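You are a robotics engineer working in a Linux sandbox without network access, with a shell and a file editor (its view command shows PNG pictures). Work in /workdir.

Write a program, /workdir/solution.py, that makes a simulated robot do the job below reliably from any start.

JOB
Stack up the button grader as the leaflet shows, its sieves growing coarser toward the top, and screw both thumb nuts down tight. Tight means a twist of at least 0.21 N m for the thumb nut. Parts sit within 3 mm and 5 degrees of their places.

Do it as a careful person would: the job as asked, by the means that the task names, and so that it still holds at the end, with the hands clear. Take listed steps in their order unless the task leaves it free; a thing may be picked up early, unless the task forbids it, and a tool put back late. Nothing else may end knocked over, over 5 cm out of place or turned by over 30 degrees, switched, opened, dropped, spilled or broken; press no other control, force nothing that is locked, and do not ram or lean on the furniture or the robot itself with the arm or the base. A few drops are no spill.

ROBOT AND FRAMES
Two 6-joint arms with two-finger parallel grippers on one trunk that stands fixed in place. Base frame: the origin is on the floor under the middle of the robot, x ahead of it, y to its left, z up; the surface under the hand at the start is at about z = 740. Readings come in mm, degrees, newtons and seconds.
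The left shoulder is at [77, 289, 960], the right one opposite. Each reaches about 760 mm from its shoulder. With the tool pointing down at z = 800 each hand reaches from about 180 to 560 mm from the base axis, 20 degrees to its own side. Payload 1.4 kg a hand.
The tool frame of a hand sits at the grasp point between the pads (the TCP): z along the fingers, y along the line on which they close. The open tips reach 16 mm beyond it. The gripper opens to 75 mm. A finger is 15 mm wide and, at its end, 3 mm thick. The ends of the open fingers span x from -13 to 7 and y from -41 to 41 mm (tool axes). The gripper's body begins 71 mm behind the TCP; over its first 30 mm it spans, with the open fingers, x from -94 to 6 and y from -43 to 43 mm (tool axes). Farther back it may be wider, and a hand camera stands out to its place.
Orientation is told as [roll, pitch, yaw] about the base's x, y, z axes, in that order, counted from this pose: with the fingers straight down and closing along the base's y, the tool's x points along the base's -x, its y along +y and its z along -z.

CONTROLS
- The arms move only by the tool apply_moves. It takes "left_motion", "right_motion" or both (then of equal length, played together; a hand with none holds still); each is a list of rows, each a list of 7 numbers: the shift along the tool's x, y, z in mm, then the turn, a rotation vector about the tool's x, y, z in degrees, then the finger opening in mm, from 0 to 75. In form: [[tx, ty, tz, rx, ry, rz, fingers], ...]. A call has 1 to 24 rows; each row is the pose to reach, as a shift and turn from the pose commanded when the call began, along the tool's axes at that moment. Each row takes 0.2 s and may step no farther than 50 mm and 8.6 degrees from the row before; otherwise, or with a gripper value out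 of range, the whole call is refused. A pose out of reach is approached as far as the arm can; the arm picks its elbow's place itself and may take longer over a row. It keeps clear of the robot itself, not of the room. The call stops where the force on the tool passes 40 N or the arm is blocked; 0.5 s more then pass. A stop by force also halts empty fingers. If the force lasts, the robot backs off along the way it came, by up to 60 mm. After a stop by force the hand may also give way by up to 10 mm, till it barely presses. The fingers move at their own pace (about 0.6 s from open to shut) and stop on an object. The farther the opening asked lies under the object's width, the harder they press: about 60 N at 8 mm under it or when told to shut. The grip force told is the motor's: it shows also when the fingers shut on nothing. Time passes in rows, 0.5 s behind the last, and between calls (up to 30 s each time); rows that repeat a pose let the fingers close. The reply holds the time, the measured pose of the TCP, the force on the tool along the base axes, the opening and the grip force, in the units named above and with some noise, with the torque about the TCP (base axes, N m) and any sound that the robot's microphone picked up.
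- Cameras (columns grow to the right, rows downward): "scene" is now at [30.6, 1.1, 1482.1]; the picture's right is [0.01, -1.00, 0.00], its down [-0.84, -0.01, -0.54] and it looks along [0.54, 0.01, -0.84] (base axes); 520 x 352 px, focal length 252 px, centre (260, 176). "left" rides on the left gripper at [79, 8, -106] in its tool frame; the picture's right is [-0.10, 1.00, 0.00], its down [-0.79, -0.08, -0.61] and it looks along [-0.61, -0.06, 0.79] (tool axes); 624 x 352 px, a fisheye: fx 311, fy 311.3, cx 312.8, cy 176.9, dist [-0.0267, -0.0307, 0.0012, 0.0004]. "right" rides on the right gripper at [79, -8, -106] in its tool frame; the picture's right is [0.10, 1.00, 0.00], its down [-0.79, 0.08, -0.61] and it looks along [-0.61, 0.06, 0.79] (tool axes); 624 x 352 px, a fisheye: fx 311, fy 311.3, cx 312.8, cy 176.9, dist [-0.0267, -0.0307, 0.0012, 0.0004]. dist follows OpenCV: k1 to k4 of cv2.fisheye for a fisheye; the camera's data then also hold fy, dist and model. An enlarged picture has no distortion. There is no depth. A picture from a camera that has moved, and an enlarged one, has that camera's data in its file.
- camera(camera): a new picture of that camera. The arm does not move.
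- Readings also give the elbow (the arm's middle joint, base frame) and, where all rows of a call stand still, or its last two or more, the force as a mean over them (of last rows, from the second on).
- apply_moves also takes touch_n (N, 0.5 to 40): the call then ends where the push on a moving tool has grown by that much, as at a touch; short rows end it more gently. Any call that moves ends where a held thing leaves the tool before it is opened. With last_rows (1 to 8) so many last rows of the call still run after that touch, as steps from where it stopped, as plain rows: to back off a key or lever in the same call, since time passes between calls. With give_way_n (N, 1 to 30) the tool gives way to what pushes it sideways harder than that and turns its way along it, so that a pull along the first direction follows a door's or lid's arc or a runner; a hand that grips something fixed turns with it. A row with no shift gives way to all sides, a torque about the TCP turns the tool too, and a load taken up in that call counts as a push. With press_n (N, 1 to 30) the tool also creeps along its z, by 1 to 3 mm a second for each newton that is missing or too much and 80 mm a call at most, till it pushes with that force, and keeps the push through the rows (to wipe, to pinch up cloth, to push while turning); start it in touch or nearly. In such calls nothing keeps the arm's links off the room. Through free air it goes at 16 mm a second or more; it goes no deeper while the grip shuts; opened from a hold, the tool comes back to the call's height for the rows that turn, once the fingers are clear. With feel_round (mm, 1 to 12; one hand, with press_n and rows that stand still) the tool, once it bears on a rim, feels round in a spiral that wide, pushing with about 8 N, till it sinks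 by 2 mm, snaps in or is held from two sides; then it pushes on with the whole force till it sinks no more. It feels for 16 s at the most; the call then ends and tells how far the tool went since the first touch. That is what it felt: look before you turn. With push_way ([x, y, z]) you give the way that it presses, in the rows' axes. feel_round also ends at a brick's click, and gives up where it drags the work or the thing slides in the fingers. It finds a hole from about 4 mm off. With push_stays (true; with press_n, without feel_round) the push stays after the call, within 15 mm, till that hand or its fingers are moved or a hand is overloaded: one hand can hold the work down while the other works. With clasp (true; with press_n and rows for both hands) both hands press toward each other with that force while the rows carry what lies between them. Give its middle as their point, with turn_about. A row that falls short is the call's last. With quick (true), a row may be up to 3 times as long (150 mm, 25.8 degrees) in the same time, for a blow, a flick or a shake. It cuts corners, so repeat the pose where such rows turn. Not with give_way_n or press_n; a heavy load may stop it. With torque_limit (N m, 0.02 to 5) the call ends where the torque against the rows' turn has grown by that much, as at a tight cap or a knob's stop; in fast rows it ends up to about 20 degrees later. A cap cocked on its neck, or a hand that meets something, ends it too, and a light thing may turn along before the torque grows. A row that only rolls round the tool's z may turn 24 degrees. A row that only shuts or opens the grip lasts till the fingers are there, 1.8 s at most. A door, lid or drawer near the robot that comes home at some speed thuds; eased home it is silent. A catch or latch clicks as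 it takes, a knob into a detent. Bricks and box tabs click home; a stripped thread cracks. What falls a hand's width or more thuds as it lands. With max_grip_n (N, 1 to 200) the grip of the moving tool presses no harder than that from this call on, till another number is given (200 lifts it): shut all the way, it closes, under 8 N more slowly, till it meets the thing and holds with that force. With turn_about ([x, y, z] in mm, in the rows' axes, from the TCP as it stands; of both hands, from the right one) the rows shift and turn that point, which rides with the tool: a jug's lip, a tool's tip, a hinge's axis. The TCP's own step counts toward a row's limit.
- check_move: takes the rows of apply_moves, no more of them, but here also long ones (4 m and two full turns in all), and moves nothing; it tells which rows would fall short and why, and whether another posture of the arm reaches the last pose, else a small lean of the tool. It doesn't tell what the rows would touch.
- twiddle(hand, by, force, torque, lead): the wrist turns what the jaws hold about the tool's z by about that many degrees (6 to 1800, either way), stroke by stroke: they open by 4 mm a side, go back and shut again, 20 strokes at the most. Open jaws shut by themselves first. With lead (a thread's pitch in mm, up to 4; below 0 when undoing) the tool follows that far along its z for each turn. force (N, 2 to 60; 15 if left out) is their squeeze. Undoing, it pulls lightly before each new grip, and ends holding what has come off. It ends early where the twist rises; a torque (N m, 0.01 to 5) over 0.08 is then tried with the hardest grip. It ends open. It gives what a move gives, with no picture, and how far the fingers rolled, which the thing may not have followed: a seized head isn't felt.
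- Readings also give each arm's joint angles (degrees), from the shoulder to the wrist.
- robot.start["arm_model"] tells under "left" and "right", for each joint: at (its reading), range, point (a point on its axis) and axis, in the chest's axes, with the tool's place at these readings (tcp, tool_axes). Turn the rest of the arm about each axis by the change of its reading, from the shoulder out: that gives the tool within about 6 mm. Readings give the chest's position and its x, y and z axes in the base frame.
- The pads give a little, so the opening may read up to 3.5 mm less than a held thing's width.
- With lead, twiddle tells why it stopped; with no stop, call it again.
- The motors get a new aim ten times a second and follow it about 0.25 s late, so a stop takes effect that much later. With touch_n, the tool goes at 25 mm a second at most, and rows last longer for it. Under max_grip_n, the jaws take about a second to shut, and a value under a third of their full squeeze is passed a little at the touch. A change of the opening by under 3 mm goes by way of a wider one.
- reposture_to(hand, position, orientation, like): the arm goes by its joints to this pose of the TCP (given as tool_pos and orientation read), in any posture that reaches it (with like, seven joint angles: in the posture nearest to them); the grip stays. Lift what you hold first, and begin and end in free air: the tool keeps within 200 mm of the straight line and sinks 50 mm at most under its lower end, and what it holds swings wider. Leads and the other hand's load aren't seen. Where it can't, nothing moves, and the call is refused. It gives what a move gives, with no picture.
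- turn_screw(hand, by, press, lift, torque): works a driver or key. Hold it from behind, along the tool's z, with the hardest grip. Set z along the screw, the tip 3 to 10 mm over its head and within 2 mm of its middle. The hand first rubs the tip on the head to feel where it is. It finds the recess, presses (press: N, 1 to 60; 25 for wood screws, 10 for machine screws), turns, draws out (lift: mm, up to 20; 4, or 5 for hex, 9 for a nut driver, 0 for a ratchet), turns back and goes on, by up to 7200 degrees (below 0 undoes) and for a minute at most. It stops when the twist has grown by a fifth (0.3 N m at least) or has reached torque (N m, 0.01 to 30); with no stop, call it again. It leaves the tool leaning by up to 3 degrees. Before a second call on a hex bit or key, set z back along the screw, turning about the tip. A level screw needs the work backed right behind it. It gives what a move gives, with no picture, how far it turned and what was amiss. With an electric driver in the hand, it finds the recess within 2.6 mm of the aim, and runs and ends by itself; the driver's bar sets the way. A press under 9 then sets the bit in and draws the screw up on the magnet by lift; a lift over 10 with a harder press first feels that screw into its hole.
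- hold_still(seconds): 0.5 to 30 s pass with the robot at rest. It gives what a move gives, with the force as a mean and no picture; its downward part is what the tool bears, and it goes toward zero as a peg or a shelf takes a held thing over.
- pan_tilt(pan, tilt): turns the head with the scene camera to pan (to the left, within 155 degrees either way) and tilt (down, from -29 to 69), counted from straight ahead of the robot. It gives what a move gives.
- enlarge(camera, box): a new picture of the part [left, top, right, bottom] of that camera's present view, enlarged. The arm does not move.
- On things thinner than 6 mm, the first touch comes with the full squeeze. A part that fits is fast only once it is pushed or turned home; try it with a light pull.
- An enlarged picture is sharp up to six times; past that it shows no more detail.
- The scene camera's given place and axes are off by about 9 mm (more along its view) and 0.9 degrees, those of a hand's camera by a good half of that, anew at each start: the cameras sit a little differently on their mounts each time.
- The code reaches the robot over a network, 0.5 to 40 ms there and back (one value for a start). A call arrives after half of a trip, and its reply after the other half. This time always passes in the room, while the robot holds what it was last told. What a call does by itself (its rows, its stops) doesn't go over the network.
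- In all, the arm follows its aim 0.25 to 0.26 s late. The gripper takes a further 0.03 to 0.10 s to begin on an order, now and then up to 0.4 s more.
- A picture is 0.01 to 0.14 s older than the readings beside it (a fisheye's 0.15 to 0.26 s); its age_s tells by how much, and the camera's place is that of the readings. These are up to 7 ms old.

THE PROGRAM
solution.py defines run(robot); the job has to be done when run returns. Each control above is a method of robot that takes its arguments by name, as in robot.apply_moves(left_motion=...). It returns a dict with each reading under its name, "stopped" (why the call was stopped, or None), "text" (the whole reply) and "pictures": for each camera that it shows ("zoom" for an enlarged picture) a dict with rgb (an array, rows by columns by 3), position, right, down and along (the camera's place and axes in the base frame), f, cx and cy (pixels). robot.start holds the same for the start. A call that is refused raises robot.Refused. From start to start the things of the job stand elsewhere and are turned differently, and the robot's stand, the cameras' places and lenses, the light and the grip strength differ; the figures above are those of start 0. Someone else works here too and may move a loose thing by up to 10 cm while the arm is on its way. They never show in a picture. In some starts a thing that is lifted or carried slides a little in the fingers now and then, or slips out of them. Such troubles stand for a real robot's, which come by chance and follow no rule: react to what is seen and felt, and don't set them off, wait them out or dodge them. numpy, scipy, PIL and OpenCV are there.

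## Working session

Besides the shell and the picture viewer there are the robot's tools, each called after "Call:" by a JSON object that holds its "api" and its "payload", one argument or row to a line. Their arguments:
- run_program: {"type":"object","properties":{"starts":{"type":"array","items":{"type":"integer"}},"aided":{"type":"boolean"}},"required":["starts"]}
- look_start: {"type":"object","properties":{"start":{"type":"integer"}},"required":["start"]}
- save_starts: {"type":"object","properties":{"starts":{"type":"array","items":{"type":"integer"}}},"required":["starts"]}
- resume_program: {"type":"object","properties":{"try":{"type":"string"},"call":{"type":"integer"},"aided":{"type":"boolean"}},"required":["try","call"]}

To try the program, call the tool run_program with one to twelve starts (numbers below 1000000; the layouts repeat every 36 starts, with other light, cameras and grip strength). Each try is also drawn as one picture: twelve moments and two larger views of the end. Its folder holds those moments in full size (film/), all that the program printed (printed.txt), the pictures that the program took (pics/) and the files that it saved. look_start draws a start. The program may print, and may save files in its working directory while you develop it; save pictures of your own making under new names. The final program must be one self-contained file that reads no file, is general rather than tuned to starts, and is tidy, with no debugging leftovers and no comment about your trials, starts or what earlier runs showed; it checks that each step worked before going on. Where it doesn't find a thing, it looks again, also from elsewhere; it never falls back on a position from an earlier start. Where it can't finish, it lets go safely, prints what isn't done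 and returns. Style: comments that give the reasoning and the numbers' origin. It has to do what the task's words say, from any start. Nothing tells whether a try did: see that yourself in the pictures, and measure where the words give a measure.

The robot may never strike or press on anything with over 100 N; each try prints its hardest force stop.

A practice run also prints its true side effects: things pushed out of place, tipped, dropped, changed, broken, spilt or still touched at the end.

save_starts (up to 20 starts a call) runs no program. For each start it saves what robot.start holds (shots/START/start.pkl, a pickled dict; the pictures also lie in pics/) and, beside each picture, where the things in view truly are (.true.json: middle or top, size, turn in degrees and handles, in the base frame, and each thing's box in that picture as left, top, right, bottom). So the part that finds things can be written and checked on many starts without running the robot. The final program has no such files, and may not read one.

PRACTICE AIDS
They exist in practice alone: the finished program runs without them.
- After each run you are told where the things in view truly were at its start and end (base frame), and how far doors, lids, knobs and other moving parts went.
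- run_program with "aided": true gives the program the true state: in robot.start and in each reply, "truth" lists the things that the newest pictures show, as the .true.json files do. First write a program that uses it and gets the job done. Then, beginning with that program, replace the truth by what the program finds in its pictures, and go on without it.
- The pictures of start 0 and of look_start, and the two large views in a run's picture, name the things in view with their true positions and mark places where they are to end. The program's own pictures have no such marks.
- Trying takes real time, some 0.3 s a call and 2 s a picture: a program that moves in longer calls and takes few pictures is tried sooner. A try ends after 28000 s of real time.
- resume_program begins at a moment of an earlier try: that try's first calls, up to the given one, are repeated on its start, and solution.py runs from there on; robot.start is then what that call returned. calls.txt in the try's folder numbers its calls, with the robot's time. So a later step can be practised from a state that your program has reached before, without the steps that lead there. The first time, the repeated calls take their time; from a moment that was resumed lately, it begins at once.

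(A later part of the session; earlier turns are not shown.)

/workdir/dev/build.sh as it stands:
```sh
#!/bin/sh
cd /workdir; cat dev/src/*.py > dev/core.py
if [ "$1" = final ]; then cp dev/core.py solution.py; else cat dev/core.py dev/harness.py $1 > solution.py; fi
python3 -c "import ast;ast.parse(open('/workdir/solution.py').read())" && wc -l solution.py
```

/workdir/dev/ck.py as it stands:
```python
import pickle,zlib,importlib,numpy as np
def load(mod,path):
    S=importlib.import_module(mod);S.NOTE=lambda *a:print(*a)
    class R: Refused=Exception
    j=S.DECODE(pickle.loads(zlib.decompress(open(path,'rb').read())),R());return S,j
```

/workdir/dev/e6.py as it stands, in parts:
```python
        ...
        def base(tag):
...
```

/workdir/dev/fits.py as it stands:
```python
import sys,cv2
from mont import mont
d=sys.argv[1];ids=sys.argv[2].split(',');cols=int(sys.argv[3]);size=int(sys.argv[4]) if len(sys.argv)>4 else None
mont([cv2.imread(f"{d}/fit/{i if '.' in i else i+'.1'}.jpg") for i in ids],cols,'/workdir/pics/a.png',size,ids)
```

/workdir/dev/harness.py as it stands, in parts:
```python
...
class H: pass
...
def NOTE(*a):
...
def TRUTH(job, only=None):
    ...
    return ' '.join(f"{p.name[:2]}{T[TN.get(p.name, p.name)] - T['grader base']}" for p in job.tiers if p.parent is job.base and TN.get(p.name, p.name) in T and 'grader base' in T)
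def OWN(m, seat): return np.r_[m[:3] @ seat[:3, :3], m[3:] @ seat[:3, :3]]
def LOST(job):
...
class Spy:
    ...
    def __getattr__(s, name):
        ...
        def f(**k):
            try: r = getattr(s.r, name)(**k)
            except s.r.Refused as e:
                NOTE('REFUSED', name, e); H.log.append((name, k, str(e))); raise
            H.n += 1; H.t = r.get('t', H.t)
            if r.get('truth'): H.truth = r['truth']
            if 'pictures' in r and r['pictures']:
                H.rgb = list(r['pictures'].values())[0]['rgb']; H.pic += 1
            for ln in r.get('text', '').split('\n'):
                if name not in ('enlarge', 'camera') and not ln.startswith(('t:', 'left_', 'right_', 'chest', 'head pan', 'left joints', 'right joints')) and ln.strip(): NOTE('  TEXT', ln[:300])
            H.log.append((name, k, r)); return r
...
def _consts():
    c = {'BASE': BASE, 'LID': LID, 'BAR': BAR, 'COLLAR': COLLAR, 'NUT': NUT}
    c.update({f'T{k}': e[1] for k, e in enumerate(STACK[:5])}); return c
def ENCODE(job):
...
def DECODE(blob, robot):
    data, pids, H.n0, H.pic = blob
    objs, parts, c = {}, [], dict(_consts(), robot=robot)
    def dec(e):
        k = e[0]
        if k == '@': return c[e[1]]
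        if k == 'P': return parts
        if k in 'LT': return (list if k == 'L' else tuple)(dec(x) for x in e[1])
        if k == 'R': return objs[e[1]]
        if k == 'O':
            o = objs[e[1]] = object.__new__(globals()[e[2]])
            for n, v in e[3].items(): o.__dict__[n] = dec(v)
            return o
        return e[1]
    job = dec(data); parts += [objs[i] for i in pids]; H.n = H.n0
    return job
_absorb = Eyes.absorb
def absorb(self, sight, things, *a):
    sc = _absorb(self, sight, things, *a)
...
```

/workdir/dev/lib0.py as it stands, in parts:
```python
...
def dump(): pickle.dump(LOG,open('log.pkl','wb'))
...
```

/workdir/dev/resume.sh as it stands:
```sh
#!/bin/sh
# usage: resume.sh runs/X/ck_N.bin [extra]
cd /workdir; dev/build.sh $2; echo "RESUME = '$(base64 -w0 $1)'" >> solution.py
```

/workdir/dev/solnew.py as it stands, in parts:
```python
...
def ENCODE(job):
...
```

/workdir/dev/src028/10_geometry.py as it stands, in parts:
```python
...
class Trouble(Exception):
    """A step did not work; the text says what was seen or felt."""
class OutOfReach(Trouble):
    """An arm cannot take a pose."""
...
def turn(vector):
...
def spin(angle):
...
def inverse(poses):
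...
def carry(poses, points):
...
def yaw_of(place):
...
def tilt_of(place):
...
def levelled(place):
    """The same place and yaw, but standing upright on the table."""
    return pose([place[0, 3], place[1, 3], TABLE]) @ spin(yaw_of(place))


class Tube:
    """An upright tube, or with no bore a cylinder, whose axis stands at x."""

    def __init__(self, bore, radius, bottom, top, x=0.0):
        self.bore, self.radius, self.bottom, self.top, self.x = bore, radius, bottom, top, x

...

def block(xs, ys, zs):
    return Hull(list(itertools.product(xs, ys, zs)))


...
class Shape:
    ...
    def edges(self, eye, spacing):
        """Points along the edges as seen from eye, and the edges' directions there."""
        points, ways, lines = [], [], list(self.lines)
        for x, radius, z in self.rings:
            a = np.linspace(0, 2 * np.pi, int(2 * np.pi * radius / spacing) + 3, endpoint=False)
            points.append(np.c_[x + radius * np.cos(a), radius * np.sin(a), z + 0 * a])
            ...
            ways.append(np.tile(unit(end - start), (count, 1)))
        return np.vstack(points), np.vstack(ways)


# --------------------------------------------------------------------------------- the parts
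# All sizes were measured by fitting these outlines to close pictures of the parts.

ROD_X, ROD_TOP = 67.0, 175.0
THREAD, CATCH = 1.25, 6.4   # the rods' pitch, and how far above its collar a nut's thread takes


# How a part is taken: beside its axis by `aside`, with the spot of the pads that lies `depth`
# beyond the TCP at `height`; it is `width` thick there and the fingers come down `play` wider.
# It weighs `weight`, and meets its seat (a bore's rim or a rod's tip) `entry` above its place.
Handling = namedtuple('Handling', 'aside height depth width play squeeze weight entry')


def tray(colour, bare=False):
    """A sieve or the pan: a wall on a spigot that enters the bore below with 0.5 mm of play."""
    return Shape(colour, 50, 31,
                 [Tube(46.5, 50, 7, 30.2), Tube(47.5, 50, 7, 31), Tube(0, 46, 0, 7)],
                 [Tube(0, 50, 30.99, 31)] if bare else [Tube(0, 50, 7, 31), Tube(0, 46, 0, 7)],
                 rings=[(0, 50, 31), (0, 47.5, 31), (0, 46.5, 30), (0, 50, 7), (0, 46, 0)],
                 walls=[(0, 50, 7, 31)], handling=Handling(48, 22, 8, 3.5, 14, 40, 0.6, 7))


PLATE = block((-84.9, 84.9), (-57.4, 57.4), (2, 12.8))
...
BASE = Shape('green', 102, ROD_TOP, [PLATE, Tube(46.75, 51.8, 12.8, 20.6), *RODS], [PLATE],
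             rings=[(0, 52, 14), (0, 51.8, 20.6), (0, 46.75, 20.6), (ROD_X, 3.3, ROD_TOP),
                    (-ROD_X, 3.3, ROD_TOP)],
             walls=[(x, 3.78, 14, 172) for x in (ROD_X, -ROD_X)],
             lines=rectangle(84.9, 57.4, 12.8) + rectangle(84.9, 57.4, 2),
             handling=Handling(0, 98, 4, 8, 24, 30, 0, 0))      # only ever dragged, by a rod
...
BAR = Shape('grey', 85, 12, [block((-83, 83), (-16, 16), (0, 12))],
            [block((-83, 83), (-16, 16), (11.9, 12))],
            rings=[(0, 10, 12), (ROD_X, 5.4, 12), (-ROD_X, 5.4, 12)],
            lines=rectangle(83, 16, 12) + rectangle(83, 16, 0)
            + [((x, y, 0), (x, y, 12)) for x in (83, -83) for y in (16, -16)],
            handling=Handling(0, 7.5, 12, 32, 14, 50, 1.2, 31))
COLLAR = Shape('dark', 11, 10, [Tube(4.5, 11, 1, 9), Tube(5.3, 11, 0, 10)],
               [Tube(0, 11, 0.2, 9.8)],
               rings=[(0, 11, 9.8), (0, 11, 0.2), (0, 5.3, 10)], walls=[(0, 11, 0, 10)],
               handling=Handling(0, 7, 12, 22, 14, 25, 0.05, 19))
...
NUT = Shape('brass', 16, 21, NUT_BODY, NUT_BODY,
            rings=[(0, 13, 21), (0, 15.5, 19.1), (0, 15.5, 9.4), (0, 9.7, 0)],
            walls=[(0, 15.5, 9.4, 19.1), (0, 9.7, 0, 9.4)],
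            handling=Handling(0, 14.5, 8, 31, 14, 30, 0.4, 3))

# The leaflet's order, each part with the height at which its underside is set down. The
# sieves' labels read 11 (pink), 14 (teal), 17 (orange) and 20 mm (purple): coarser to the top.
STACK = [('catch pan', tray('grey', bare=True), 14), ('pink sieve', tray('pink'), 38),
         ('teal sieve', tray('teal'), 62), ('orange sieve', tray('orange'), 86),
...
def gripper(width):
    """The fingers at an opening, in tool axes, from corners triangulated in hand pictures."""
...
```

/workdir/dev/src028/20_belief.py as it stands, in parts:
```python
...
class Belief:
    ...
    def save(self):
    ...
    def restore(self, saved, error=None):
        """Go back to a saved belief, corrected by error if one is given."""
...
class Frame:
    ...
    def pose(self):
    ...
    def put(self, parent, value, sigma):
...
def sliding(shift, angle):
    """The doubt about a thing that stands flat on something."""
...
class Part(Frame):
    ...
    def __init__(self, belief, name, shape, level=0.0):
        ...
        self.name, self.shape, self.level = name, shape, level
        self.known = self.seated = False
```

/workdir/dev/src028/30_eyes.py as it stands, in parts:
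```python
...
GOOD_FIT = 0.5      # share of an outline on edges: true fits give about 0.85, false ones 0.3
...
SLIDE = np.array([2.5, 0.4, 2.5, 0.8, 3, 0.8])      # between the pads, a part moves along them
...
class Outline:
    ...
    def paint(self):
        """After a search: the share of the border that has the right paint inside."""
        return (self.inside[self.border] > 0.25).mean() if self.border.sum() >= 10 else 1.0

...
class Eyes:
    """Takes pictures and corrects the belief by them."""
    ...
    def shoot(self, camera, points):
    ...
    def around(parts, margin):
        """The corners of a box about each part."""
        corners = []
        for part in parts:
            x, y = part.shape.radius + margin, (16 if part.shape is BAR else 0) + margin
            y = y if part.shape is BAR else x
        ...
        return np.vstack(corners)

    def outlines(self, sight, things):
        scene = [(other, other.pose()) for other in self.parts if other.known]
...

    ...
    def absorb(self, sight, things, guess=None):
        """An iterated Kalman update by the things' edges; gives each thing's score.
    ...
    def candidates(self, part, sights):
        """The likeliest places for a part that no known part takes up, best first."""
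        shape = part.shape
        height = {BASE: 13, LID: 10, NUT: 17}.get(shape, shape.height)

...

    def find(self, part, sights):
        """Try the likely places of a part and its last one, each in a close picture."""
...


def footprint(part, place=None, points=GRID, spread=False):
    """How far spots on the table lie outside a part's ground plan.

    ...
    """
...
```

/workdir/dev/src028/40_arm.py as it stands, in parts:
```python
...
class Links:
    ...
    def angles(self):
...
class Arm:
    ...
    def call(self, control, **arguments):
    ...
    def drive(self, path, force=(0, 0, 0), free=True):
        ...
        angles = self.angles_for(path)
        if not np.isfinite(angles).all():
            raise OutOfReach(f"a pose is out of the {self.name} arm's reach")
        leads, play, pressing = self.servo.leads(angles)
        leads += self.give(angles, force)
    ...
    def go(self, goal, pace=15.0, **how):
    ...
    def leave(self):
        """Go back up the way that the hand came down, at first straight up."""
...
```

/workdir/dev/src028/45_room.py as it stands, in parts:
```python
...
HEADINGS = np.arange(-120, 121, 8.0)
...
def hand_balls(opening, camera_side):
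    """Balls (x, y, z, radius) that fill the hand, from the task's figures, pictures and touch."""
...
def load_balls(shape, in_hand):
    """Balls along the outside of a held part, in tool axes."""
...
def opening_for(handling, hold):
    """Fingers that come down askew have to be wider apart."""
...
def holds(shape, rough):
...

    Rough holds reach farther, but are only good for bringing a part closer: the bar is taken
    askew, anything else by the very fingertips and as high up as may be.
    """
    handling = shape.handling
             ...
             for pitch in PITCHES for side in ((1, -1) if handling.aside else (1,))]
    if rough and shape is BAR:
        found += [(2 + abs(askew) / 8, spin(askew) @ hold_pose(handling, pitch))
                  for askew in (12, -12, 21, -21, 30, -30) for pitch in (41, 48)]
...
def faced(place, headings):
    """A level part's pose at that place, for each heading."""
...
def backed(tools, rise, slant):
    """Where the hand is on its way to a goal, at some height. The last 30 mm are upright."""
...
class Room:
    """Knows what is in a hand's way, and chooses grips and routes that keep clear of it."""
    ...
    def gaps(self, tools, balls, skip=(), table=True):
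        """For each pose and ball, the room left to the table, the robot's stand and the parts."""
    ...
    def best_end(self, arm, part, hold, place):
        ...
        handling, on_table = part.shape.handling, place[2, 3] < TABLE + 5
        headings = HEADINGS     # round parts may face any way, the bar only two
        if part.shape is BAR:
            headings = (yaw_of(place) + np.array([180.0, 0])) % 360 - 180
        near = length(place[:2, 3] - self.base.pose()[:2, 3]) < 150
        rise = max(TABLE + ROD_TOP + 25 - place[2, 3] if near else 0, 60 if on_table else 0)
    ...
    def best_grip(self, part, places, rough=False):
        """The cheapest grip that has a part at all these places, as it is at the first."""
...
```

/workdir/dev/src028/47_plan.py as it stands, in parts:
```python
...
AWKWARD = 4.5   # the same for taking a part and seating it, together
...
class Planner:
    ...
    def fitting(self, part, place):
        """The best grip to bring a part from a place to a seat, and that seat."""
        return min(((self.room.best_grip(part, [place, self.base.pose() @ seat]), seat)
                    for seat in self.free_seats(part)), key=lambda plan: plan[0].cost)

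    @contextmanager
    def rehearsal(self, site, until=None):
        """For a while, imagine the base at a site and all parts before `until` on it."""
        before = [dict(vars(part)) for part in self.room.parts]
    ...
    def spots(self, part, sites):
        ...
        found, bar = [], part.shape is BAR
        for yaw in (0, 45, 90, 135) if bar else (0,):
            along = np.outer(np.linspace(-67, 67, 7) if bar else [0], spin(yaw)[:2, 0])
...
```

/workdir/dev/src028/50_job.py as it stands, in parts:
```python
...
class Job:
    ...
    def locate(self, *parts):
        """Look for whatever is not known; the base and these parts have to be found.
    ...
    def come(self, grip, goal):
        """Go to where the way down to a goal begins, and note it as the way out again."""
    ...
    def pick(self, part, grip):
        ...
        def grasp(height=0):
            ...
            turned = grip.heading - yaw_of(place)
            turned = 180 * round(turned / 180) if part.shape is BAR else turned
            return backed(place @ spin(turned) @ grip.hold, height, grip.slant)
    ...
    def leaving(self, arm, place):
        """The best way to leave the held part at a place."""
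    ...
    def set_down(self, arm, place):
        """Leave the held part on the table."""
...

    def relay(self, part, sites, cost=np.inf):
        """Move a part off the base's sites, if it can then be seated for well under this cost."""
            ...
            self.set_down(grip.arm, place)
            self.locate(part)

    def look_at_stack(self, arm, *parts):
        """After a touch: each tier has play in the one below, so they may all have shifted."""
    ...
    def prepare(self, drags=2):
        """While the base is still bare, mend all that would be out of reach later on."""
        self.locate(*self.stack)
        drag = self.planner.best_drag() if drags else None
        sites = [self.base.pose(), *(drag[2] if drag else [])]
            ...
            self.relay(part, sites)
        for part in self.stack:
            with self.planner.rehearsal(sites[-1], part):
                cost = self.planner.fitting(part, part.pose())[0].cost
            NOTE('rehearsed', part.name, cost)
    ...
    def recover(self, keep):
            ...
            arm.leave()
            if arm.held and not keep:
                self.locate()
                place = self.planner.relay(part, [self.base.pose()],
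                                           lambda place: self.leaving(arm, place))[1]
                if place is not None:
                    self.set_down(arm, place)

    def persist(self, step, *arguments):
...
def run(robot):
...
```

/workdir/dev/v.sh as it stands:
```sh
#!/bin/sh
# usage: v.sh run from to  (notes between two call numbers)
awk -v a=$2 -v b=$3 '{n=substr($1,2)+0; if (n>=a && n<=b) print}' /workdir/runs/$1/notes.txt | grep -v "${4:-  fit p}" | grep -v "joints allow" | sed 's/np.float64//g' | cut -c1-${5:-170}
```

```bash
cd /workdir/dev; cat > edit1.py <<'E'
import re
def sub(f,a,b,n=1):
    p='src/'+f;s=open(p).read();assert s.count(a)>=1,(f,a);assert n==0 or s.count(a)==n,(f,a,s.count(a));open(p,'w').write(s.replace(a,b))
G='10_geometry.py'
sub(G,'''def block(xs, ys, zs):''','''class Posed:
    """A solid in another pose."""

    def __init__(self, solid, place):
        self.solid, self.back = solid, inverse(place)

    def pierced(self, points, rays, *limits):
        return self.solid.pierced(carry(self.back, points), rays @ self.back[:3, :3].T, *limits)

    def distance(self, points):
        return self.solid.distance(carry(self.back, points))


def block(xs, ys, zs):''')
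sub(G,'''    the table.
    """

    def __init__(self, colour, radius, height, solids, painted, rings=(), walls=(), lines=(),
                 handling=None):
        self.colour, self.radius, self.height, self.handling = colour, radius, height, handling
        self.solids, self.painted = solids, painted
        self.rings, self.walls, self.lines = rings, walls, lines
''','''    the table. A shape that is not round is the same only after the turns listed in `faces`.
    """

    def __init__(self, colour, radius, height, solids, painted, rings=(), walls=(), lines=(),
                 handling=None, faces=()):
        self.colour, self.radius, self.height, self.handling = colour, radius, height, handling
        self.solids, self.painted, self.faces = solids, painted, faces
        self.rings, self.walls, self.lines = rings, walls, lines
        self.upright, self.lie = self, np.eye(4)
''')
sub(G,'''        return np.vstack(points), np.vstack(ways)

''','''        return np.vstack(points), np.vstack(ways)


class Fallen(Shape):
    """A round shape that lies tipped by `tilt`, its top toward -x. One turn up makes it `upper`."""

    def __init__(self, upper, tilt):
        upright, axes = upper.upright, turn([0, -tilt, 0])
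        ends = [axes[2] @ [side * r, 0, z] for _, r, z in upright.rings for side in (1, -1)]
        x, _, z = axes[:, 2] * upright.handling.height
        lie, height = pose([-x, 0, -min(ends)], axes), max(z - min(ends), 8)
        # The fingertips, which reach 16 mm beyond the TCP, have to stay clear of the table.
        handling = upright.handling._replace(height=height,
                                             depth=max(upright.handling.depth, 20 - height))
        super().__init__(upright.colour, upright.radius + 2, np.ptp(ends),
                         [Posed(solid, lie) for solid in upright.solids],
                         [Posed(solid, lie) for solid in upright.painted],
                         handling=handling, faces=(0,) if tilt < 180 else ())
        self.upright, self.upper, self.lie = upright, upper, lie

    def edges(self, eye, spacing):
        points, ways = self.upright.edges(carry(inverse(self.lie), [eye])[0], spacing)
        return carry(self.lie, points), ways @ self.lie[:3, :3].T

''')
sub(G,"handling=Handling(0, 7.5, 12, 32, 14, 50, 1.2, 31))","handling=Handling(0, 7.5, 12, 32, 14, 50, 1.2, 31), faces=(0, 180))")
sub(G,"rings=[(0, 11, 9.8), (0, 11, 0.2), (0, 5.3, 10)], walls=[(0, 11, 0, 10)],","rings=[(0, 11, 9.8), (0, 11, 0.2), (0, 5.3, 10), (0, 5.3, 0)],\n               walls=[(0, 11, 0, 10)],")
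sub(G,"rings=[(0, 13, 21), (0, 15.5, 19.1), (0, 15.5, 9.4), (0, 9.7, 0)],","rings=[(0, 13, 21), (0, 15.5, 19.1), (0, 15.5, 9.4), (0, 9.7, 0), (0, 4.8, 0)],")
sub(G,'''            handling=Handling(0, 14.5, 8, 31, 14, 30, 0.4, 3))
''','''            handling=Handling(0, 14.5, 8, 31, 14, 30, 0.4, 3))
# A small part that falls may stay on its rim; a nut also on its cap, or on both rim and hub.
NUT_ON_RIM = Fallen(NUT, 90)
FALLEN = {COLLAR: [Fallen(COLLAR, 90)], NUT: [NUT_ON_RIM, Fallen(NUT_ON_RIM, 180), Fallen(NUT, 58)]}
''')
sub('20_belief.py','''        self.known = self.seated = False''','''        self.known = self.seated = self.maybe_fallen = False''')
E_='30_eyes.py'
sub(E_,'''        return (self.inside[self.border] > 0.25).mean() if self.border.sum() >= 10 else 1.0''','''        telling = self.border.sum() >= max(10, len(self.border) / 5)
        return (self.inside[self.border] > 0.25).mean() if telling else 1.0''')
sub(E_,'''        shape = part.shape
        height = {BASE''','''        shape = part.shape.upright
        height = {BASE''')
s=open('src/'+E_).read();a=s.index('    def find(self, part, sights):');b=s.index('def footprint(')
s=s[:a]+'''    def settle(self, part, place, sight):
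        """Fit a part near a place on the table, if need be in every way that it may have fallen."""
        saved, before, upright, fits = self.belief.save(), part.shape, part.shape.upright, []
        for part.shape in [upright, *(FALLEN[upright] if part.maybe_fallen else [])]:
            fallen = part.shape is not upright
            for yaw in range(0, 360, 30) if fallen and part.shape.faces else [0]:
                part.put(None, place @ spin(yaw), sliding(6, 12 if fallen else 6))
                score = self.absorb(sight, [part])[part] - 0.03 * fallen
                fits.append((score, part.shape, self.belief.save()))
                self.belief.restore(saved)
        score, shape, fit = max(fits, key=lambda fit: fit[0])
        NOTE('settle', part.name, LIES(fits))
        part.known = score >= GOOD_FIT
        part.shape = shape if part.known else before
        self.belief.restore(fit if part.known else saved)

    def find(self, part, sights):
        """Try the likely places of a part and its last one, each in a close picture."""
        last_seen = [levelled(part.pose())] if part.pose()[2, 3] else []
        part.maybe_fallen = bool(last_seen) and part.shape.upright in FALLEN
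        for place in [*self.candidates(part, sights), *last_seen]:
            if not part.known:
                if place[:3, 0] @ part.pose()[:3, 0] < 0:       # keep the base's two rods apart
                    place = place @ spin(180)
                corners = carry(place, box_about(part.shape, 25))
                self.settle(part, place, self.shoot(sights[0].camera, corners))


def box_about(shape, margin):
    x, y = shape.radius + margin, (16 if shape is BAR else shape.radius) + margin
    return list(itertools.product((-x, x), (-y, y), (-margin / 2, shape.height + margin / 2)))


'''+s[b:]
a=s.index('        """The corners of a box about each part."""');b=s.index('    def outlines(')
s=s[:a]+'''        """The corners of a box about each part."""
        return np.vstack([carry(part.pose(), box_about(part.shape, margin)) for part in parts])

'''+s[b:]
open('src/'+E_,'w').write(s)
sub('40_arm.py','''        if not np.isfinite(angles).all():
            raise OutOfReach(f"a pose is out of the {self.name} arm's reach")
        leads''','''        # With the elbow all but straight, the hand may be centimetres from where it is read.
        if not np.isfinite(angles).all() or angles[-1, 2] < 27:
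            raise OutOfReach(f"a pose is out of the {self.name} arm's reach")
        leads''')
R='45_room.py'
sub(R,'''    Rough holds reach farther, but are only good for bringing a part closer: the bar is taken
    askew, anything else by the very fingertips and as high up as may be.
    """''','''    A fallen part is turned up by leaning the hand from 50 degrees one way to 40 the other way.
    Rough holds are only good for bringing a part closer: the bar is taken askew, a fallen part
    from either end, anything else by the very fingertips and as high up as may be.
    """''')
sub(R,'''    if rough and shape is BAR:
        found +=''','''    if isinstance(shape, Fallen):
        found = found + [(cost, spin(180) @ hold) for cost, hold in found] if rough else found[-1:]
    elif rough and shape is BAR:
        found +=''')
sub(R,'''        headings = HEADINGS     # round parts may face any way, the bar only two
        if part.shape is BAR:
            headings = (yaw_of(place) + np.array([180.0, 0])) % 360 - 180
''','''        headings = yaw_of(place) + np.array(part.shape.faces) if part.shape.faces else HEADINGS
''')
P='47_plan.py'
sub(P,'''        """The best grip to bring a part from a place to a seat, and that seat."""
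''','''        """The best grip to bring a part from a place to a seat, and that seat.

        A fallen part has to be turned up first, and needs the grip for that.
        """
        if isinstance(part.shape, Fallen):
            return self.room.best_grip(part, [place]), None
''')
sub(P,'''        for yaw in (0, 45, 90, 135) if bar else (0,):''','''        for yaw in (0, 45, 90, 135) if bar else (0, 75, -75) if part.shape.faces else (0,):''')
J='50_job.py'
sub(J,'''            turned = 180 * round(turned / 180) if part.shape is BAR else turned''','''            turned = 180 * round(turned / 180) if part.shape.faces else turned''')
sub(J,'''    def relay(self, part, sites, cost=np.inf):''','''    def put_aside(self, arm):
        """Leave the held part wherever it is best taken again."""
        place = self.planner.relay(arm.held, [self.base.pose()],
                                   lambda place: self.leaving(arm, place))[1]
        if place is None:
            raise Trouble(f'there is no room to put the {arm.held.name} down')
        self.set_down(arm, place)

    def relay(self, part, sites, cost=np.inf):''')
sub(J,'''    def look_at_stack(self, arm, *parts):''','''    def inspect(self, part):
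        """To the head a nut looks much the same whichever way it lies; to a hand it does not."""
        grip = self.room.best_grip(part, [part.pose()], rough=True)
        if grip.arm is None:
            raise Trouble(f'no hand can reach the {part.name}')
        arm, goal = grip.arm, faced(part.pose(), [grip.heading])[0] @ grip.hold
        arm.opening = opening_for(part.shape.handling, grip.hold)
        self.come(grip, goal)
        arm.go(backed(goal, 40, grip.slant))
        arm.call('hold_still', seconds=0.5)
        self.eyes.settle(part, part.pose(), self.eyes.shoot(arm.camera, self.eyes.around([part], 20)))
        TRUTH(self, [part])
        arm.leave()
        if not part.known:
            raise Trouble(f'the {part.name} is not where it was seen')

    def stand_up(self, part):
        """Find a part and, if it has fallen over, turn it up by a quarter turn at a time."""
        for _ in range(6):
            self.locate(part)
            if part.maybe_fallen:
                self.inspect(part)
            part.maybe_fallen = isinstance(part.shape, Fallen)
            if not part.maybe_fallen:
                return
            grip, fallen = self.planner.fitting(part, part.pose())[0], part.shape
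            if grip.cost > AWKWARD:
                self.relay(part, [self.base.pose()], grip.cost)
                grip = self.planner.fitting(part, part.pose())[0]
            if grip.arm and part.shape is fallen:
                self.pick(part, grip)
                part.shape = fallen.upper
                part.put(grip.arm.hand, part.value @ fallen.lie @ inverse(fallen.upper.lie), SLIDE)
                self.put_aside(grip.arm)
        raise Trouble(f'the {part.name} cannot be stood up')

    def look_at_stack(self, arm, *parts):''')
sub(J,'''        self.locate(part)
        holder = next((arm for arm in self.arms if arm.held is part), None)''','''        self.stand_up(part)
        holder = next((arm for arm in self.arms if arm.held is part), None)''')
sub(J,'''        self.locate(*self.stack)
        drag =''','''        for part in self.stack:
            self.stand_up(part)
        drag =''')
sub(J,'''            if arm.held and not keep:
                self.locate()
                place = self.planner.relay(part, [self.base.pose()],
                                           lambda place: self.leaving(arm, place))[1]
                if place is not None:
                    self.set_down(arm, place)
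''','''            if arm.held and (part.maybe_fallen or not keep):
                self.locate()
                self.put_aside(arm)
''')
s=open('harness.py').read()
s=s.replace("def OWN(","""def LIES(fits):
    best = {}
    for sc, sh, _ in fits: k = round(tilt_of(sh.lie)); best[k] = max(best.get(k, 0), round(float(sc), 2))
    return best
def OWN(""").replace("""    c.update({f'T{k}'""","""    c.update({f'F{s.colour}{k}': s for u in FALLEN.values() for k, s in enumerate(u)})
    c.update({f'T{k}'""").replace("""    job = dec(data); parts += [objs[i] for i in pids]""","""    job = dec(data); parts += [objs[i] for i in pids]
    for p in parts: vars(p).setdefault('maybe_fallen', False)
    for a in job.arms: a.hand.shape = gripper(max(a.width, 0.))
    pass""").replace("pass; H.n","H.n")
open('harness.py','w').write(s)
E
python3 edit1.py && ./build.sh && grep -n "NUT_BODY =" -A3 src/10_geometry.py
```

```text
2336 solution.py
295:NUT_BODY = [Tube(0, 15.5, 9.4, 19.1), Tube(0, 13, 9.4, 21), Tube(0, 9.7, 0, 9.4)]
296-NUT = Shape('brass', 16, 21, NUT_BODY, NUT_BODY,
297-            rings=[(0, 13, 21), (0, 15.5, 19.1), (0, 15.5, 9.4), (0, 9.7, 0), (0, 4.8, 0)],
298-            walls=[(0, 15.5, 9.4, 19.1), (0, 9.7, 0, 9.4)],
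```

```bash
cd /workdir; dev/resume.sh runs/028_start73/ck_402.bin; cd dev; cat src/*.py harness.py > solnew.py; cat > t_fall.py <<'E'
from ck import *
import time
S,j=load('solnew','../runs/028_start73/ck_414.bin' if 0 else '../runs/028_start73/ck_419.bin')
nut=j.nuts[0]
for u in S.FALLEN.values():
    for s in u: print(round(S.tilt_of(s.lie)),s.height,s.handling,s.lie[:3,3].round(1))
for s in S.FALLEN[S.NUT]:
  for yaw in (0,60,120,180):
    nut.shape=s;nut.known=True;nut.put(None,S.pose([400,-150,740])@S.spin(yaw),np.zeros(6));t=time.time()
    g=j.planner.fitting(nut,nut.pose())[0];r=j.room.best_grip(nut,[nut.pose()],rough=True)
    print(round(S.tilt_of(s.lie)),yaw,round(g.cost,2),g.arm and g.arm.name,g.heading,'rough',round(r.cost,2),round(time.time()-t,1))
    if g.arm and yaw==0:
        nut.shape=s.upper;nut.put(g.arm.hand,S.inverse(g.hold)@s.lie@S.inverse(s.upper.lie),S.SLIDE);g.arm.held=nut
        p=j.planner.relay(nut,[j.base.pose()],lambda place:j.leaving(g.arm,place));print('   ->',p[0].cost,p[0].heading,time.time()-t);g.arm.held=None
    elif not g.arm:
        p=j.planner.relay(nut,[j.base.pose()],lambda place:j.room.best_grip(nut,[nut.pose(),place],rough=True));print('   relay',p[0].cost,time.time()-t)
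E
export OMP_NUM_THREADS=1 OPENBLAS_NUM_THREADS=1; python3 t_fall.py
```

```text
2336 solution.py
90 22.0 Handling(aside=0, height=np.float64(11.0), depth=12, width=22, play=14, squeeze=25, weight=0.05, entry=19) [ 7.  0. 11.]
90 31.0 Handling(aside=0, height=np.float64(15.5), depth=8, width=31, play=14, squeeze=30, weight=0.4, entry=3) [14.5  0.  15.5]
180 21.0 Handling(aside=0, height=8, depth=12, width=31, play=14, squeeze=30, weight=0.4, entry=3) [ 0.  0. 21.]
58 31.49226996999615 Handling(aside=0, height=np.float64(15.909895864098802), depth=8, width=31, play=14, squeeze=30, weight=0.4, entry=3) [12.3  0.   8.2]
90 0 1.64 right 0.0 rough 0.5 0.1
relay thumb nut 1.727024313694663 0.4352568303246957 4 (array([376., -36.]), 0.0)
   -> 1.2917674833699673 -72.0 0.7608795166015625
90 60 1.94 right 59.99999999999999 rough 0.58 0.2
90 120 inf None 0 rough 0.68 0.2
relay thumb nut 3.0634690683839416 1.7124761835391156 5 (array([400.,  60.]), 75.0)
   relay 1.3509928848448258 2.168506622314453
90 180 inf None 0 rough 0.5 0.2
relay thumb nut 3.3166332170985022 1.7372936829753116 8 (array([352.,  12.]), 75.0)
   relay 1.5793395341231904 3.2471959590911865
180 0 1.81 left -64.0 rough 0.47 0.4
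relay thumb nut 4.063874496254591 1.7124761835391156 8 (array([400.,  60.]), 75.0)
   -> 2.3513983127154754 75.0 0.604339599609375
180 60 1.81 left -64.0 rough 0.47 0.5
180 120 1.81 left -64.0 rough 0.47 0.5
180 180 1.81 left -64.0 rough 0.47 0.5
58 0 1.63 right 0.0 rough 0.49 0.2
relay thumb nut 1.522707393097678 0.41173658386793743 2 (array([400.,  60.]), 0.0)
   -> 1.1109708092297406 -64.0 0.7465987205505371
58 60 1.92 right 59.99999999999999 rough 0.58 0.2
58 120 inf None 0 rough 0.68 0.2
relay thumb nut 3.0683356468647602 1.6970546529972765 5 (array([400.,  60.]), 75.0)
   relay 1.3712809938674835 2.1574761867523193
58 180 inf None 0 rough 0.5 0.3
relay thumb nut 3.3063678062757123 1.721870172898138 8 (array([352.,  12.]), 75.0)
   relay 1.5844976333775742 3.303887367248535
```

Call:
{"api": "resume_program", "payload": {
  "try": "028_start73",
  "call": 402,
  "aided": true
}}

```text
start 73: the program ran to its end; ended at 1486 s after 506 calls; force stops 1, the hardest at 44 N; side effects: none; picture: runs/029_start73/film.png
truly, at the start (base frame, mm): grader base middle [532.0, -98.0, 828.0], turned 140.0 degrees; catch pan middle [346.0, -291.0, 755.0], turned -175.0 degrees; pink sieve middle [635.0, 102.0, 755.0], turned -90.0 degrees; teal sieve middle [477.0, -308.0, 755.0], turned -90.0 degrees; orange sieve middle [316.0, 118.0, 755.0], turned -157.0 degrees; purple sieve middle [633.0, -293.0, 755.0], turned -50.0 degrees; grader lid middle [469.0, 133.0, 757.0], turned -65.0 degrees; clamp bar middle [386.0, -82.0, 746.0], turned -96.0 degrees; collar middle [470.0, 28.0, 745.0], turned 91.0 degrees; collar middle [253.0, -186.0, 745.0], turned 146.0 degrees; thumb nut middle [320.0, -50.0, 750.0], turned -73.0 degrees; thumb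 nut middle [316.0, -116.0, 750.0], turned -121.0 degrees; teal box left front ear middle [354.0, -421.0, 741.0], turned to -0.0 degrees (shut 90.0, open 0.0); teal box left side middle [443.0, -421.0, 741.0], turned to 0.0 degrees (shut 90.0, open 0.0); teal box left back ear middle [529.0, -421.0, 741.0], turned to 0.0 degrees (shut 90.0, open 0.0); teal box inner wall middle [305.0, -550.0, 741.0], turned to -0.0 degrees (shut 90.0, open 0.0)
truly, at the end (base frame, mm): grader base middle [532.0, -98.0, 828.0], turned 140.0 degrees; catch pan middle [532.0, -98.0, 770.0], turned 146.0 degrees; pink sieve middle [533.0, -97.0, 794.0], turned -105.0 degrees; teal sieve middle [533.0, -97.0, 818.0], turned -93.0 degrees; orange sieve middle [533.0, -96.0, 842.0], turned 154.0 degrees; purple sieve middle [533.0, -96.0, 866.0], turned -27.0 degrees; grader lid middle [533.0, -97.0, 892.0], turned -81.0 degrees; clamp bar middle [531.0, -98.0, 891.0], turned -40.0 degrees; collar middle [480.0, -56.0, 902.0], turned 94.0 degrees; collar middle [582.0, -142.0, 902.0], turned 57.0 degrees; thumb nut middle [583.0, -141.0, 917.0], turned 32.0 degrees; thumb nut middle [480.0, -55.0, 917.0], turned 88.0 degrees; teal box inner wall middle [305.0, -550.0, 741.0], turned to -0.0 degrees (shut 90.0, open 0.0); teal box wall top middle [331.0, -550.0, 741.0], turned to -0.0 degrees (shut 90.0, open 0.0); teal box left front ear middle [354.0, -421.0, 741.0], turned to -0.0 degrees (shut 90.0, open 0.0); teal box front wall middle [356.0, -550.0, 741.0], turned to -0.0 degrees (shut 90.0, open 0.0)
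truly, parts that move: teal box left front ear turns from 90 (shut) to 0 (open) degrees: -0 at the start, -0 to -0 on the way, -0 at the end; teal box left side turns from 90 (shut) to 0 (open) degrees: 0 at the start, 0 to 0 on the way, 0 at the end; teal box left back ear turns from 90 (shut) to 0 (open) degrees: 0 at the start, 0 to 0 on the way, 0 at the end; teal box inner wall turns from 90 (shut) to 0 (open) degrees: -0 at the start, -0 to -0 on the way, -0 at the end; teal box wall top turns from 90 (shut) to 0 (open) degrees: -0 at the start, -0 to -0 on the way, -0 at the end; teal box front wall turns from 90 (shut) to 0 (open) degrees: -0 at the start, -0 to -0 on the way, -0 at the end; teal box left lid wing turns from 90 (shut) to 0 (open) degrees: 0 at the start, 0 to 0 on the way, 0 at the end; teal box lid turns from 90 (shut) to 0 (open) degrees: -0 at the start, -0 to -0 on the way, -0 at the end
Mishap: the thumb nut has left the fingers.
Mishap: the right arm stopped: stopped in row 9 (right hand): the force on the tool passed its limit at 44 N (the readings are from after the stop); the commanded pose is now the measured one.
The grader is stacked up and tight.
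```

```bash
cd /workdir/dev; ./v.sh 029_start73 400 520 "  fit p" 190 | head -70
```

```text
[402 0s] CHECKPOINT 402
[402 0s] place heading 32.0 0.02
[405 642s] TROUBLE the thumb nut has left the fingers
[405 642s] CHECKPOINT 405
[417 653s] settle thumb nut {0: 0.82, 90: 0.66, 180: 0.87, 58: 0.78}
[417 653s] search: missing []
[417 653s]   err base(-12.4,-12.6,-0.0) catc(-11.9,-13.3,-0.0) pink(-12.4,-13.2,0.0) teal(-12.4,-12.9,0.0) oran(-11.8,-12.3,-0.1) purp(-12.2,-12.9,-0.0) lid(-12.4,-12.2,0.1) clam(-11.5,-12.6
[422 667s] settle thumb nut {0: 0.67, 90: 0.59, 180: 0.88, 58: 0.7}
[422 667s]   err thum(-13.1,-11.3,0.5 t180)
[423 671s] PICK thumb nut 1.77 left 50 ((-56.0), 60, array([ 0., -0., -0.]))
[436 700s]     landed [ 1.66 -0.98  0.91 -0.28  0.    0.23]
[437 701s] gripped thumb nut 30.9 27.6 [ 1.11 -0.94  0.82 -0.18  0.22  0.09]
[437 701s]   err thum(-13.1,-10.0,-0.5 t180)
[440 704s] in hand True [-1.62  0.03  0.49 -0.17 -0.5   0.2 ]
[440 704s]   err thum(-13.1,-10.7,0.3 t179)
[440 704s] relay thumb nut 4.09 1.71 8 (array([400.,  60.]), 75.0)
[450 720s] released thumb nut True [ 1.02 -0.08  0.   -0.    0.    0.94]
[450 720s]   err base(-13.5,-12.4,-0.0) thum(-12.9,-16.7,0.5 t90)
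[456 735s] settle thumb nut {0: 0.8, 90: 0.87, 180: 0.69, 58: 0.68}
[456 735s]   err thum(-12.5,-16.0,0.5 t90)
[457 738s] PICK thumb nut 1.71 right 50 ((74.87892775720509), 60, array([ 0.,  0., -0.]))
[469 766s]     landed [-0.37  0.11 -0.51 -0.02 -0.   -0.07]
[470 768s] gripped thumb nut 30.1 25.9 [-2.19 -1.48 -1.96 -0.46  0.48 -0.18]
[470 768s]   err thum(-14.8,-15.6,0.5 t90)
[473 771s] in hand True [ 3.1  -0.04 -0.11 -0.47 -2.09 -0.27]
[473 771s]   err thum(-13.8,-16.7,0.3 t89)
[473 771s] relay thumb nut 2.65 0.6 4 (array([376., -36.]), 0.0)
[476 783s]   TEXT stops so far: 1, the hardest at 44 N
[476 783s]   TEXT stopped in row 9 (right hand): the force on the tool passed its limit at 44 N (the readings are from after the stop); the commanded pose is now the measured one
[477 784s]   TEXT stops so far: 1, the hardest at 44 N
[477 784s] TROUBLE the right arm stopped: stopped in row 9 (right hand): the force on the tool passed its limit at 44 N (the readings are from after the stop); the commanded pose is now the 
[477 784s] CHECKPOINT 477
[478 786s]   TEXT stops so far: 1, the hardest at 44 N
[478 786s] relay thumb nut 3.43 0.6 6 (array([376., -36.]), 0.0)
[479 792s]   TEXT stops so far: 1, the hardest at 44 N
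[480 798s]   TEXT stops so far: 1, the hardest at 44 N
[481 799s]   TEXT stops so far: 1, the hardest at 44 N
[482 800s]   TEXT stops so far: 1, the hardest at 44 N
[483 802s]   TEXT stops so far: 1, the hardest at 44 N
[485 804s]   TEXT stops so far: 1, the hardest at 44 N
[486 805s]   TEXT stops so far: 1, the hardest at 44 N
[487 807s]   TEXT stops so far: 1, the hardest at 44 N
[488 808s]   TEXT stops so far: 1, the hardest at 44 N
[489 808s] released thumb nut True [ 0.41 -0.54  0.   -0.    0.    0.  ]
[489 808s]   err base(-13.6,-12.1,-0.0) thum(-13.3,-11.0,0.5)
[490 810s]   TEXT stops so far: 1, the hardest at 44 N
[491 815s]   TEXT stops so far: 1, the hardest at 44 N
[492 820s]   TEXT stops so far: 1, the hardest at 44 N
[493 822s]   TEXT stops so far: 1, the hardest at 44 N
[494 823s]   TEXT stops so far: 1, the hardest at 44 N
[501 823s] settle base {0: 0.93}
[501 823s] search: missing []
[501 823s]   err base(-13.9,-13.6,-0.5) catc(-13.4,-14.3,-0.5) pink(-13.9,-14.2,-0.4) teal(-13.9,-13.9,-0.4) oran(-14.4,-15.3,-0.6) purp(-15.8,-15.0,-0.5) lid(-14.0,-14.3,-0.4) clam(-13.1,-1
[502 829s]   TEXT stops so far: 1, the hardest at 44 N
[503 835s]   TEXT stops so far: 1, the hardest at 44 N
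[504 836s]   TEXT stops so far: 1, the hardest at 44 N
[505 837s]   TEXT stops so far: 1, the hardest at 44 N
[506 837s] settle thumb nut {0: 0.81, 90: 0.63, 180: 0.55, 58: 0.64}
[506 837s]   err thum(-12.4,-10.3,0.5)
[507 842s]   TEXT stops so far: 1, the hardest at 44 N
[507 842s] PICK thumb nut 0.6 right 28 ((48.0), 60, array([ 0.,  0., -0.]))
[508 846s]   TEXT stops so far: 1, the hardest at 44 N
[509 847s]   TEXT stops so far: 1, the hardest at 44 N
[510 848s]   TEXT stops so far: 1, the hardest at 44 N
[512 850s]   TEXT stops so far: 1, the hardest at 44 N
[513 851s]   TEXT stops so far: 1, the hardest at 44 N
[515 853s]   TEXT stops so far: 1, the hardest at 44 N
[515 853s]     landed [ 0.32 -0.33 -1.43 -0.09 -0.11 -0.15]
[516 854s]   TEXT stops so far: 1, the hardest at 44 N
[516 854s] gripped thumb nut 30.7 28.1 [ 0.37 -2.05 -1.35 -0.26  0.17 -0.33]
```

```bash
cd /workdir/dev; sed -i "s/'left joints', 'right joints'))/'left joints', 'right joints', 'stops so far'))/" harness.py; sed -i 's/n=0$/n=int(sys.argv[6]) if len(sys.argv)>6 else 0/' calls.py; python3 calls.py 029_start73 473 488 right "thumb nut" 402 | grep -v cam | cut -c1-230;  grep "fit p" ../runs/029_start73/notes.txt | grep -n "^\[4[25]" | awk '{print $1,$4,$7}' | sort -t= -k2 -r | head -8
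```

```text
473 enlarge   None
      [([320.0, -50.0, 750.0], 0), ([411.0, 73.0, 808.0], 89)]
474 apply_moves 24 [  0.2  -6.  -99.1   1.1  17.4 118.5   0. ] [407.6  -1.3 895.2] [ 34.9  27.4 -29.2] [23.  35.8  0.  93.2 34.1 49.5 67.3] [-2.5  2.   1.3] None
      [([320.0, -50.0, 750.0], 0), ([398.0, 14.0, 893.0], 38)]
475 apply_moves 16 [-44.2 -51.3  36.4  12.    4.8  40.2   0. ] [423.4 -25.2 902.7] [  4.1  48.5 -70. ] [17.4 40.5  0.  88.4 47.8 41.4 90.7] [-11.5  -8.2  28.9] None
      [([320.0, -50.0, 750.0], 0), ([413.0, -11.0, 907.0], 14)]
476 apply_moves 11 [-25.6   3.8  31.9   0.2  -1.1  -0.6   0. ] [421.  -25.9 912.1] [  4.3  50.6 -69.7] [17.  39.9  0.  88.6 48.8 39.3 90. ] [ 0.9 -0.4  0.9] stopped in row 9 (right hand): the force on the tool passed its limit at 
      [([320.0, -50.0, 750.0], 0), ([410.0, -14.0, 910.0], 15)]
477 reposture_to   [421.6 -26.7 912.5] [  4.3  50.6 -69.7] [16.9 39.9  0.  88.5 48.9 39.3 90. ] [-1.4  0.1  0.2] None
      [([320.0, -50.0, 750.0], 0), ([410.0, -13.0, 910.0], 15)]
478 apply_moves 8 [-82.6 -33.2  65.8   7.7  -8.5   8.5   0. ] [420.4 -27.3 903.7] [  3.4  49.7 -70.2] [17.  40.6  0.  88.7 48.6 40.2 89.8] [-16.8  -9.2  30.7] None
      [([320.0, -50.0, 750.0], 0), ([409.0, -13.0, 909.0], 15)]
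479 apply_moves 24 [ 37.6 -32.6 -15.2  23.4 -29.8 -82.8   0. ] [359.9 -30.4 846.7] [ 6.5  7.5 10.4] [35.6 46.7  0.  71.4 65.9 81.  25.3] [ 0.9  0.  -0.7] None
      [([320.0, -50.0, 750.0], 0), ([355.0, -20.0, 835.0], 37)]
480 apply_moves 24 [-30.2 -16.1  29.4  52.7  35.7 -97.2   0. ] [391.  -31.9 809.6] [  2.2  45.1 118.9] [ 56.6  73.5   0.   47.3  86.5 127.5 -52. ] [-3.2 -6.1  1.1] None
      [([320.0, -50.0, 750.0], 0), ([386.0, -26.0, 796.0], 3)]
481 apply_moves 3 [-0.1 -1.6 -1.7  0.5  0.7 -1.5  0. ] [392.1 -30.2 810.8] [  3.   45.6 121. ] [ 56.9  73.5   0.   47.2  86.5 128.3 -53.3] [ 0.3  0.4 -0.1] None
      [([320.0, -50.0, 750.0], 0), ([387.0, -24.0, 797.0], 4)]
482 apply_moves 4 [-19.6  -0.5  25.6  -0.6  -1.7   1.1   0. ] [392.8 -33.5 781.1] [  2.9  45.  120.8] [ 56.5  75.7   0.   49.3  81.5 127.9 -53.9] [ 2.9  6.  -3. ] None
      [([320.0, -50.0, 750.0], 0), ([387.0, -25.0, 768.0], 3)]
483 hold_still   [392.5 -34.3 780.6] [  3.1  45.1 120.9] [ 56.5  75.8   0.   49.4  81.5 127.9 -53.8] [ 0.3  1.6 -0.2] None
      [([320.0, -50.0, 750.0], 0), ([386.0, -26.0, 767.0], 3)]
484 enlarge   None
      [([320.0, -50.0, 750.0], 0), ([386.0, -26.0, 767.0], 3)]
485 apply_moves 10 [-15.5  -7.1  15.3   1.7   1.    1.8   0. ] [396.9 -31.2 771.1] [  1.2  45.6 119.3] [ 56.4  78.5   0.   46.2  81.5 128.8 -53.1] [-4.4 -5.9  5.5] None
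      [([320.0, -50.0, 750.0], 0), ([391.0, -23.0, 758.0], 4)]
486 apply_moves 1 [ 0.  0.  0.  0. -0.  0. 45.] [401.2 -28.3 772.3] [ -0.9  45.7 118.3] [ 56.3  78.2   0.   46.4  80.1 129.7 -53.3] [-0.2  1.   4.6] None
      [([320.0, -50.0, 750.0], 0), ([391.0, -23.0, 750.0], 0)]
487 apply_moves 4 [ 30.3  -4.6 -32.1   0.8  -0.2   0.8  45. ] [400.5 -28.4 791.9] [ -0.7  46.  118.2] [ 56.4  76.2   0.   46.   83.1 129.7 -52.8] [ 2.2  5.2 -2.1] None
      [([320.0, -50.0, 750.0], 0), ([391.0, -23.0, 750.0], 0)]
488 hold_still   [400.5 -28.5 791.9] [ -0.7  46.  118.2] [ 56.4  76.2   0.   46.1  83.1 129.7 -52.8] [ 2.1  4.  -1.4] None
      [([320.0, -50.0, 750.0], 0), ([391.0, -23.0, 750.0], 0)]
40:[422 p117.14 thum=0.91
61:[456 p123.2 thum=0.90
60:[456 p123.1 thum=0.80
59:[450 p122.1 thum=0.75
42:[422 p117.16 thum=0.73
73:[456 p123.14 thum=0.72
80:[456 p123.21 thum=0.71
78:[456 p123.19 thum=0.70
```

```bash
cd /workdir/dev; cat > routes.py <<'E'
# replay a run; save the state before every route
import sys,pickle,os,importlib,zlib,numpy as np
S=importlib.import_module(sys.argv[1]);d='/workdir/runs/'+sys.argv[2]
class Done(BaseException): pass
class Fake:
    class Refused(Exception): pass
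    def __init__(s,d): s.start,s.log=pickle.load(open(d+'/log.pkl','rb'));s.i=0
    def __getattr__(s,name):
        def f(**k):
            if s.i>=len(s.log) or s.log[s.i][0]!=name: print('replay ends at',s.i,name); raise Done()
            r=s.log[s.i][2];s.i+=1
            if isinstance(r,str): raise s.Refused(r)
            return r
        return f
S.H.dir='/workdir/pics/replay'+sys.argv[2];os.makedirs(S.H.dir,exist_ok=True);S.Eyes.absorb=S._absorb;S.CHECKPOINT=lambda j:0
F=Fake(d);out=[];J=[];low=[]
_i=S.Job.__init__
def init(self,r): _i(self,r);J.append(self)
S.Job.__init__=init
_r=S.Room.route
def route(self,arm,goal,margin=14.0):
    way=_r(self,arm,goal,margin)
    balls=S.hand_balls(max(arm.opening,arm.width),arm.side)
    if arm.held: balls=np.r_[balls,S.load_balls(arm.held.shape,arm.held.value)]
    g=self.gaps(np.array(way),balls).min(1)
    if g.min()<11: low.append(f'{S.H.n}:{g.min():.0f}@{g.argmin()}/{len(g)}({g[0]:.0f},{g[-1]:.0f})')
    j=J[0];keep=j.eyes.table,j.eyes.clear;j.eyes.table=j.eyes.clear=None
    out.append(dict(n=S.H.n,job=zlib.compress(pickle.dumps(S.ENCODE(j))),arm=arm.name,goal=goal))
    j.eyes.table,j.eyes.clear=keep
    return way
S.Room.route=route
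try: S.run(F)
except Done: pass
pickle.dump(out,open('/workdir/snaps/routes_'+sys.argv[2]+'.pkl','wb'));print(sys.argv[2],len(out),F.i,len(F.log),' '.join(low))
E
export OMP_NUM_THREADS=1 OPENBLAS_NUM_THREADS=1; time (for s in 40 45 55 72 73 74 78 82 84 86 89 90; do echo 028_start$s; done | xargs -P2 -n1 python3 routes.py sol028)
```

```text
Mishap: the clamp bar has left the fingers.
The grader is stacked up and tight.
028_start40 55 884 884 
Mishap: the base is not where it was seen.
Mishap: the teal sieve is not where it was seen.
Mishap: a pose is out of the left arm's reach.
Mishap: the collar cannot be seated as it is held.
The grader is stacked up and tight.
028_start45 56 1003 1003 
The grader is stacked up and tight.
028_start72 51 830 830 
Mishap: the purple sieve is not where it was seen.
The grader is stacked up and tight.
028_start55 56 896 896 
Mishap: the right arm stopped: stopped in row 7 (right hand): the held thing left the tool; the commanded pose is now the measured one.
Mishap: the thumb nut is not where it was seen.
Mishap: the thumb nut cannot be seated as it is held.
Mishap: the thumb nut cannot be seated as it is held.
Mishap: the thumb nut is not where it was seen.
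Mishap: the thumb nut is not where it was seen.
Mishap: the thumb nut cannot be seated as it is held.
Giving up: the same step has failed seven times.
Not done: the thumb nut is not in place; the thumb nut is not in place; a thumb nut is not tight; a thumb nut is not tight.
028_start73 45 524 524 
The grader is stacked up and tight.
028_start74 53 830 830 
The grader is stacked up and tight.
028_start78 49 851 851 
Mishap: the left arm fell short of a pose.
The grader is stacked up and tight.
028_start82 44 800 800 54:9@52/54(153,9)
The grader is stacked up and tight.
028_start84 50 794 794 
Mishap: the purple sieve is not where it was seen.
The grader is stacked up and tight.
028_start86 42 817 817 
Mishap: the clamp bar is not where it was seen.
The grader is stacked up and tight.
028_start89 48 820 820 
The grader is stacked up and tight.
028_start90 53 836 836 
real	6m55.869s
user	13m21.504s
sys	0m5.201s
```

```bash
cd /workdir/dev; grep "fit p" ../runs/029_start73/notes.txt | grep "^\[506" | head -1;  python3 fits.py ../runs/029_start73 117.1,117.14,123.1,123.2,122.1,116.14 3 480
```

```text
[506 837s]   fit p136.1 right f=1078 thum=0.81
```

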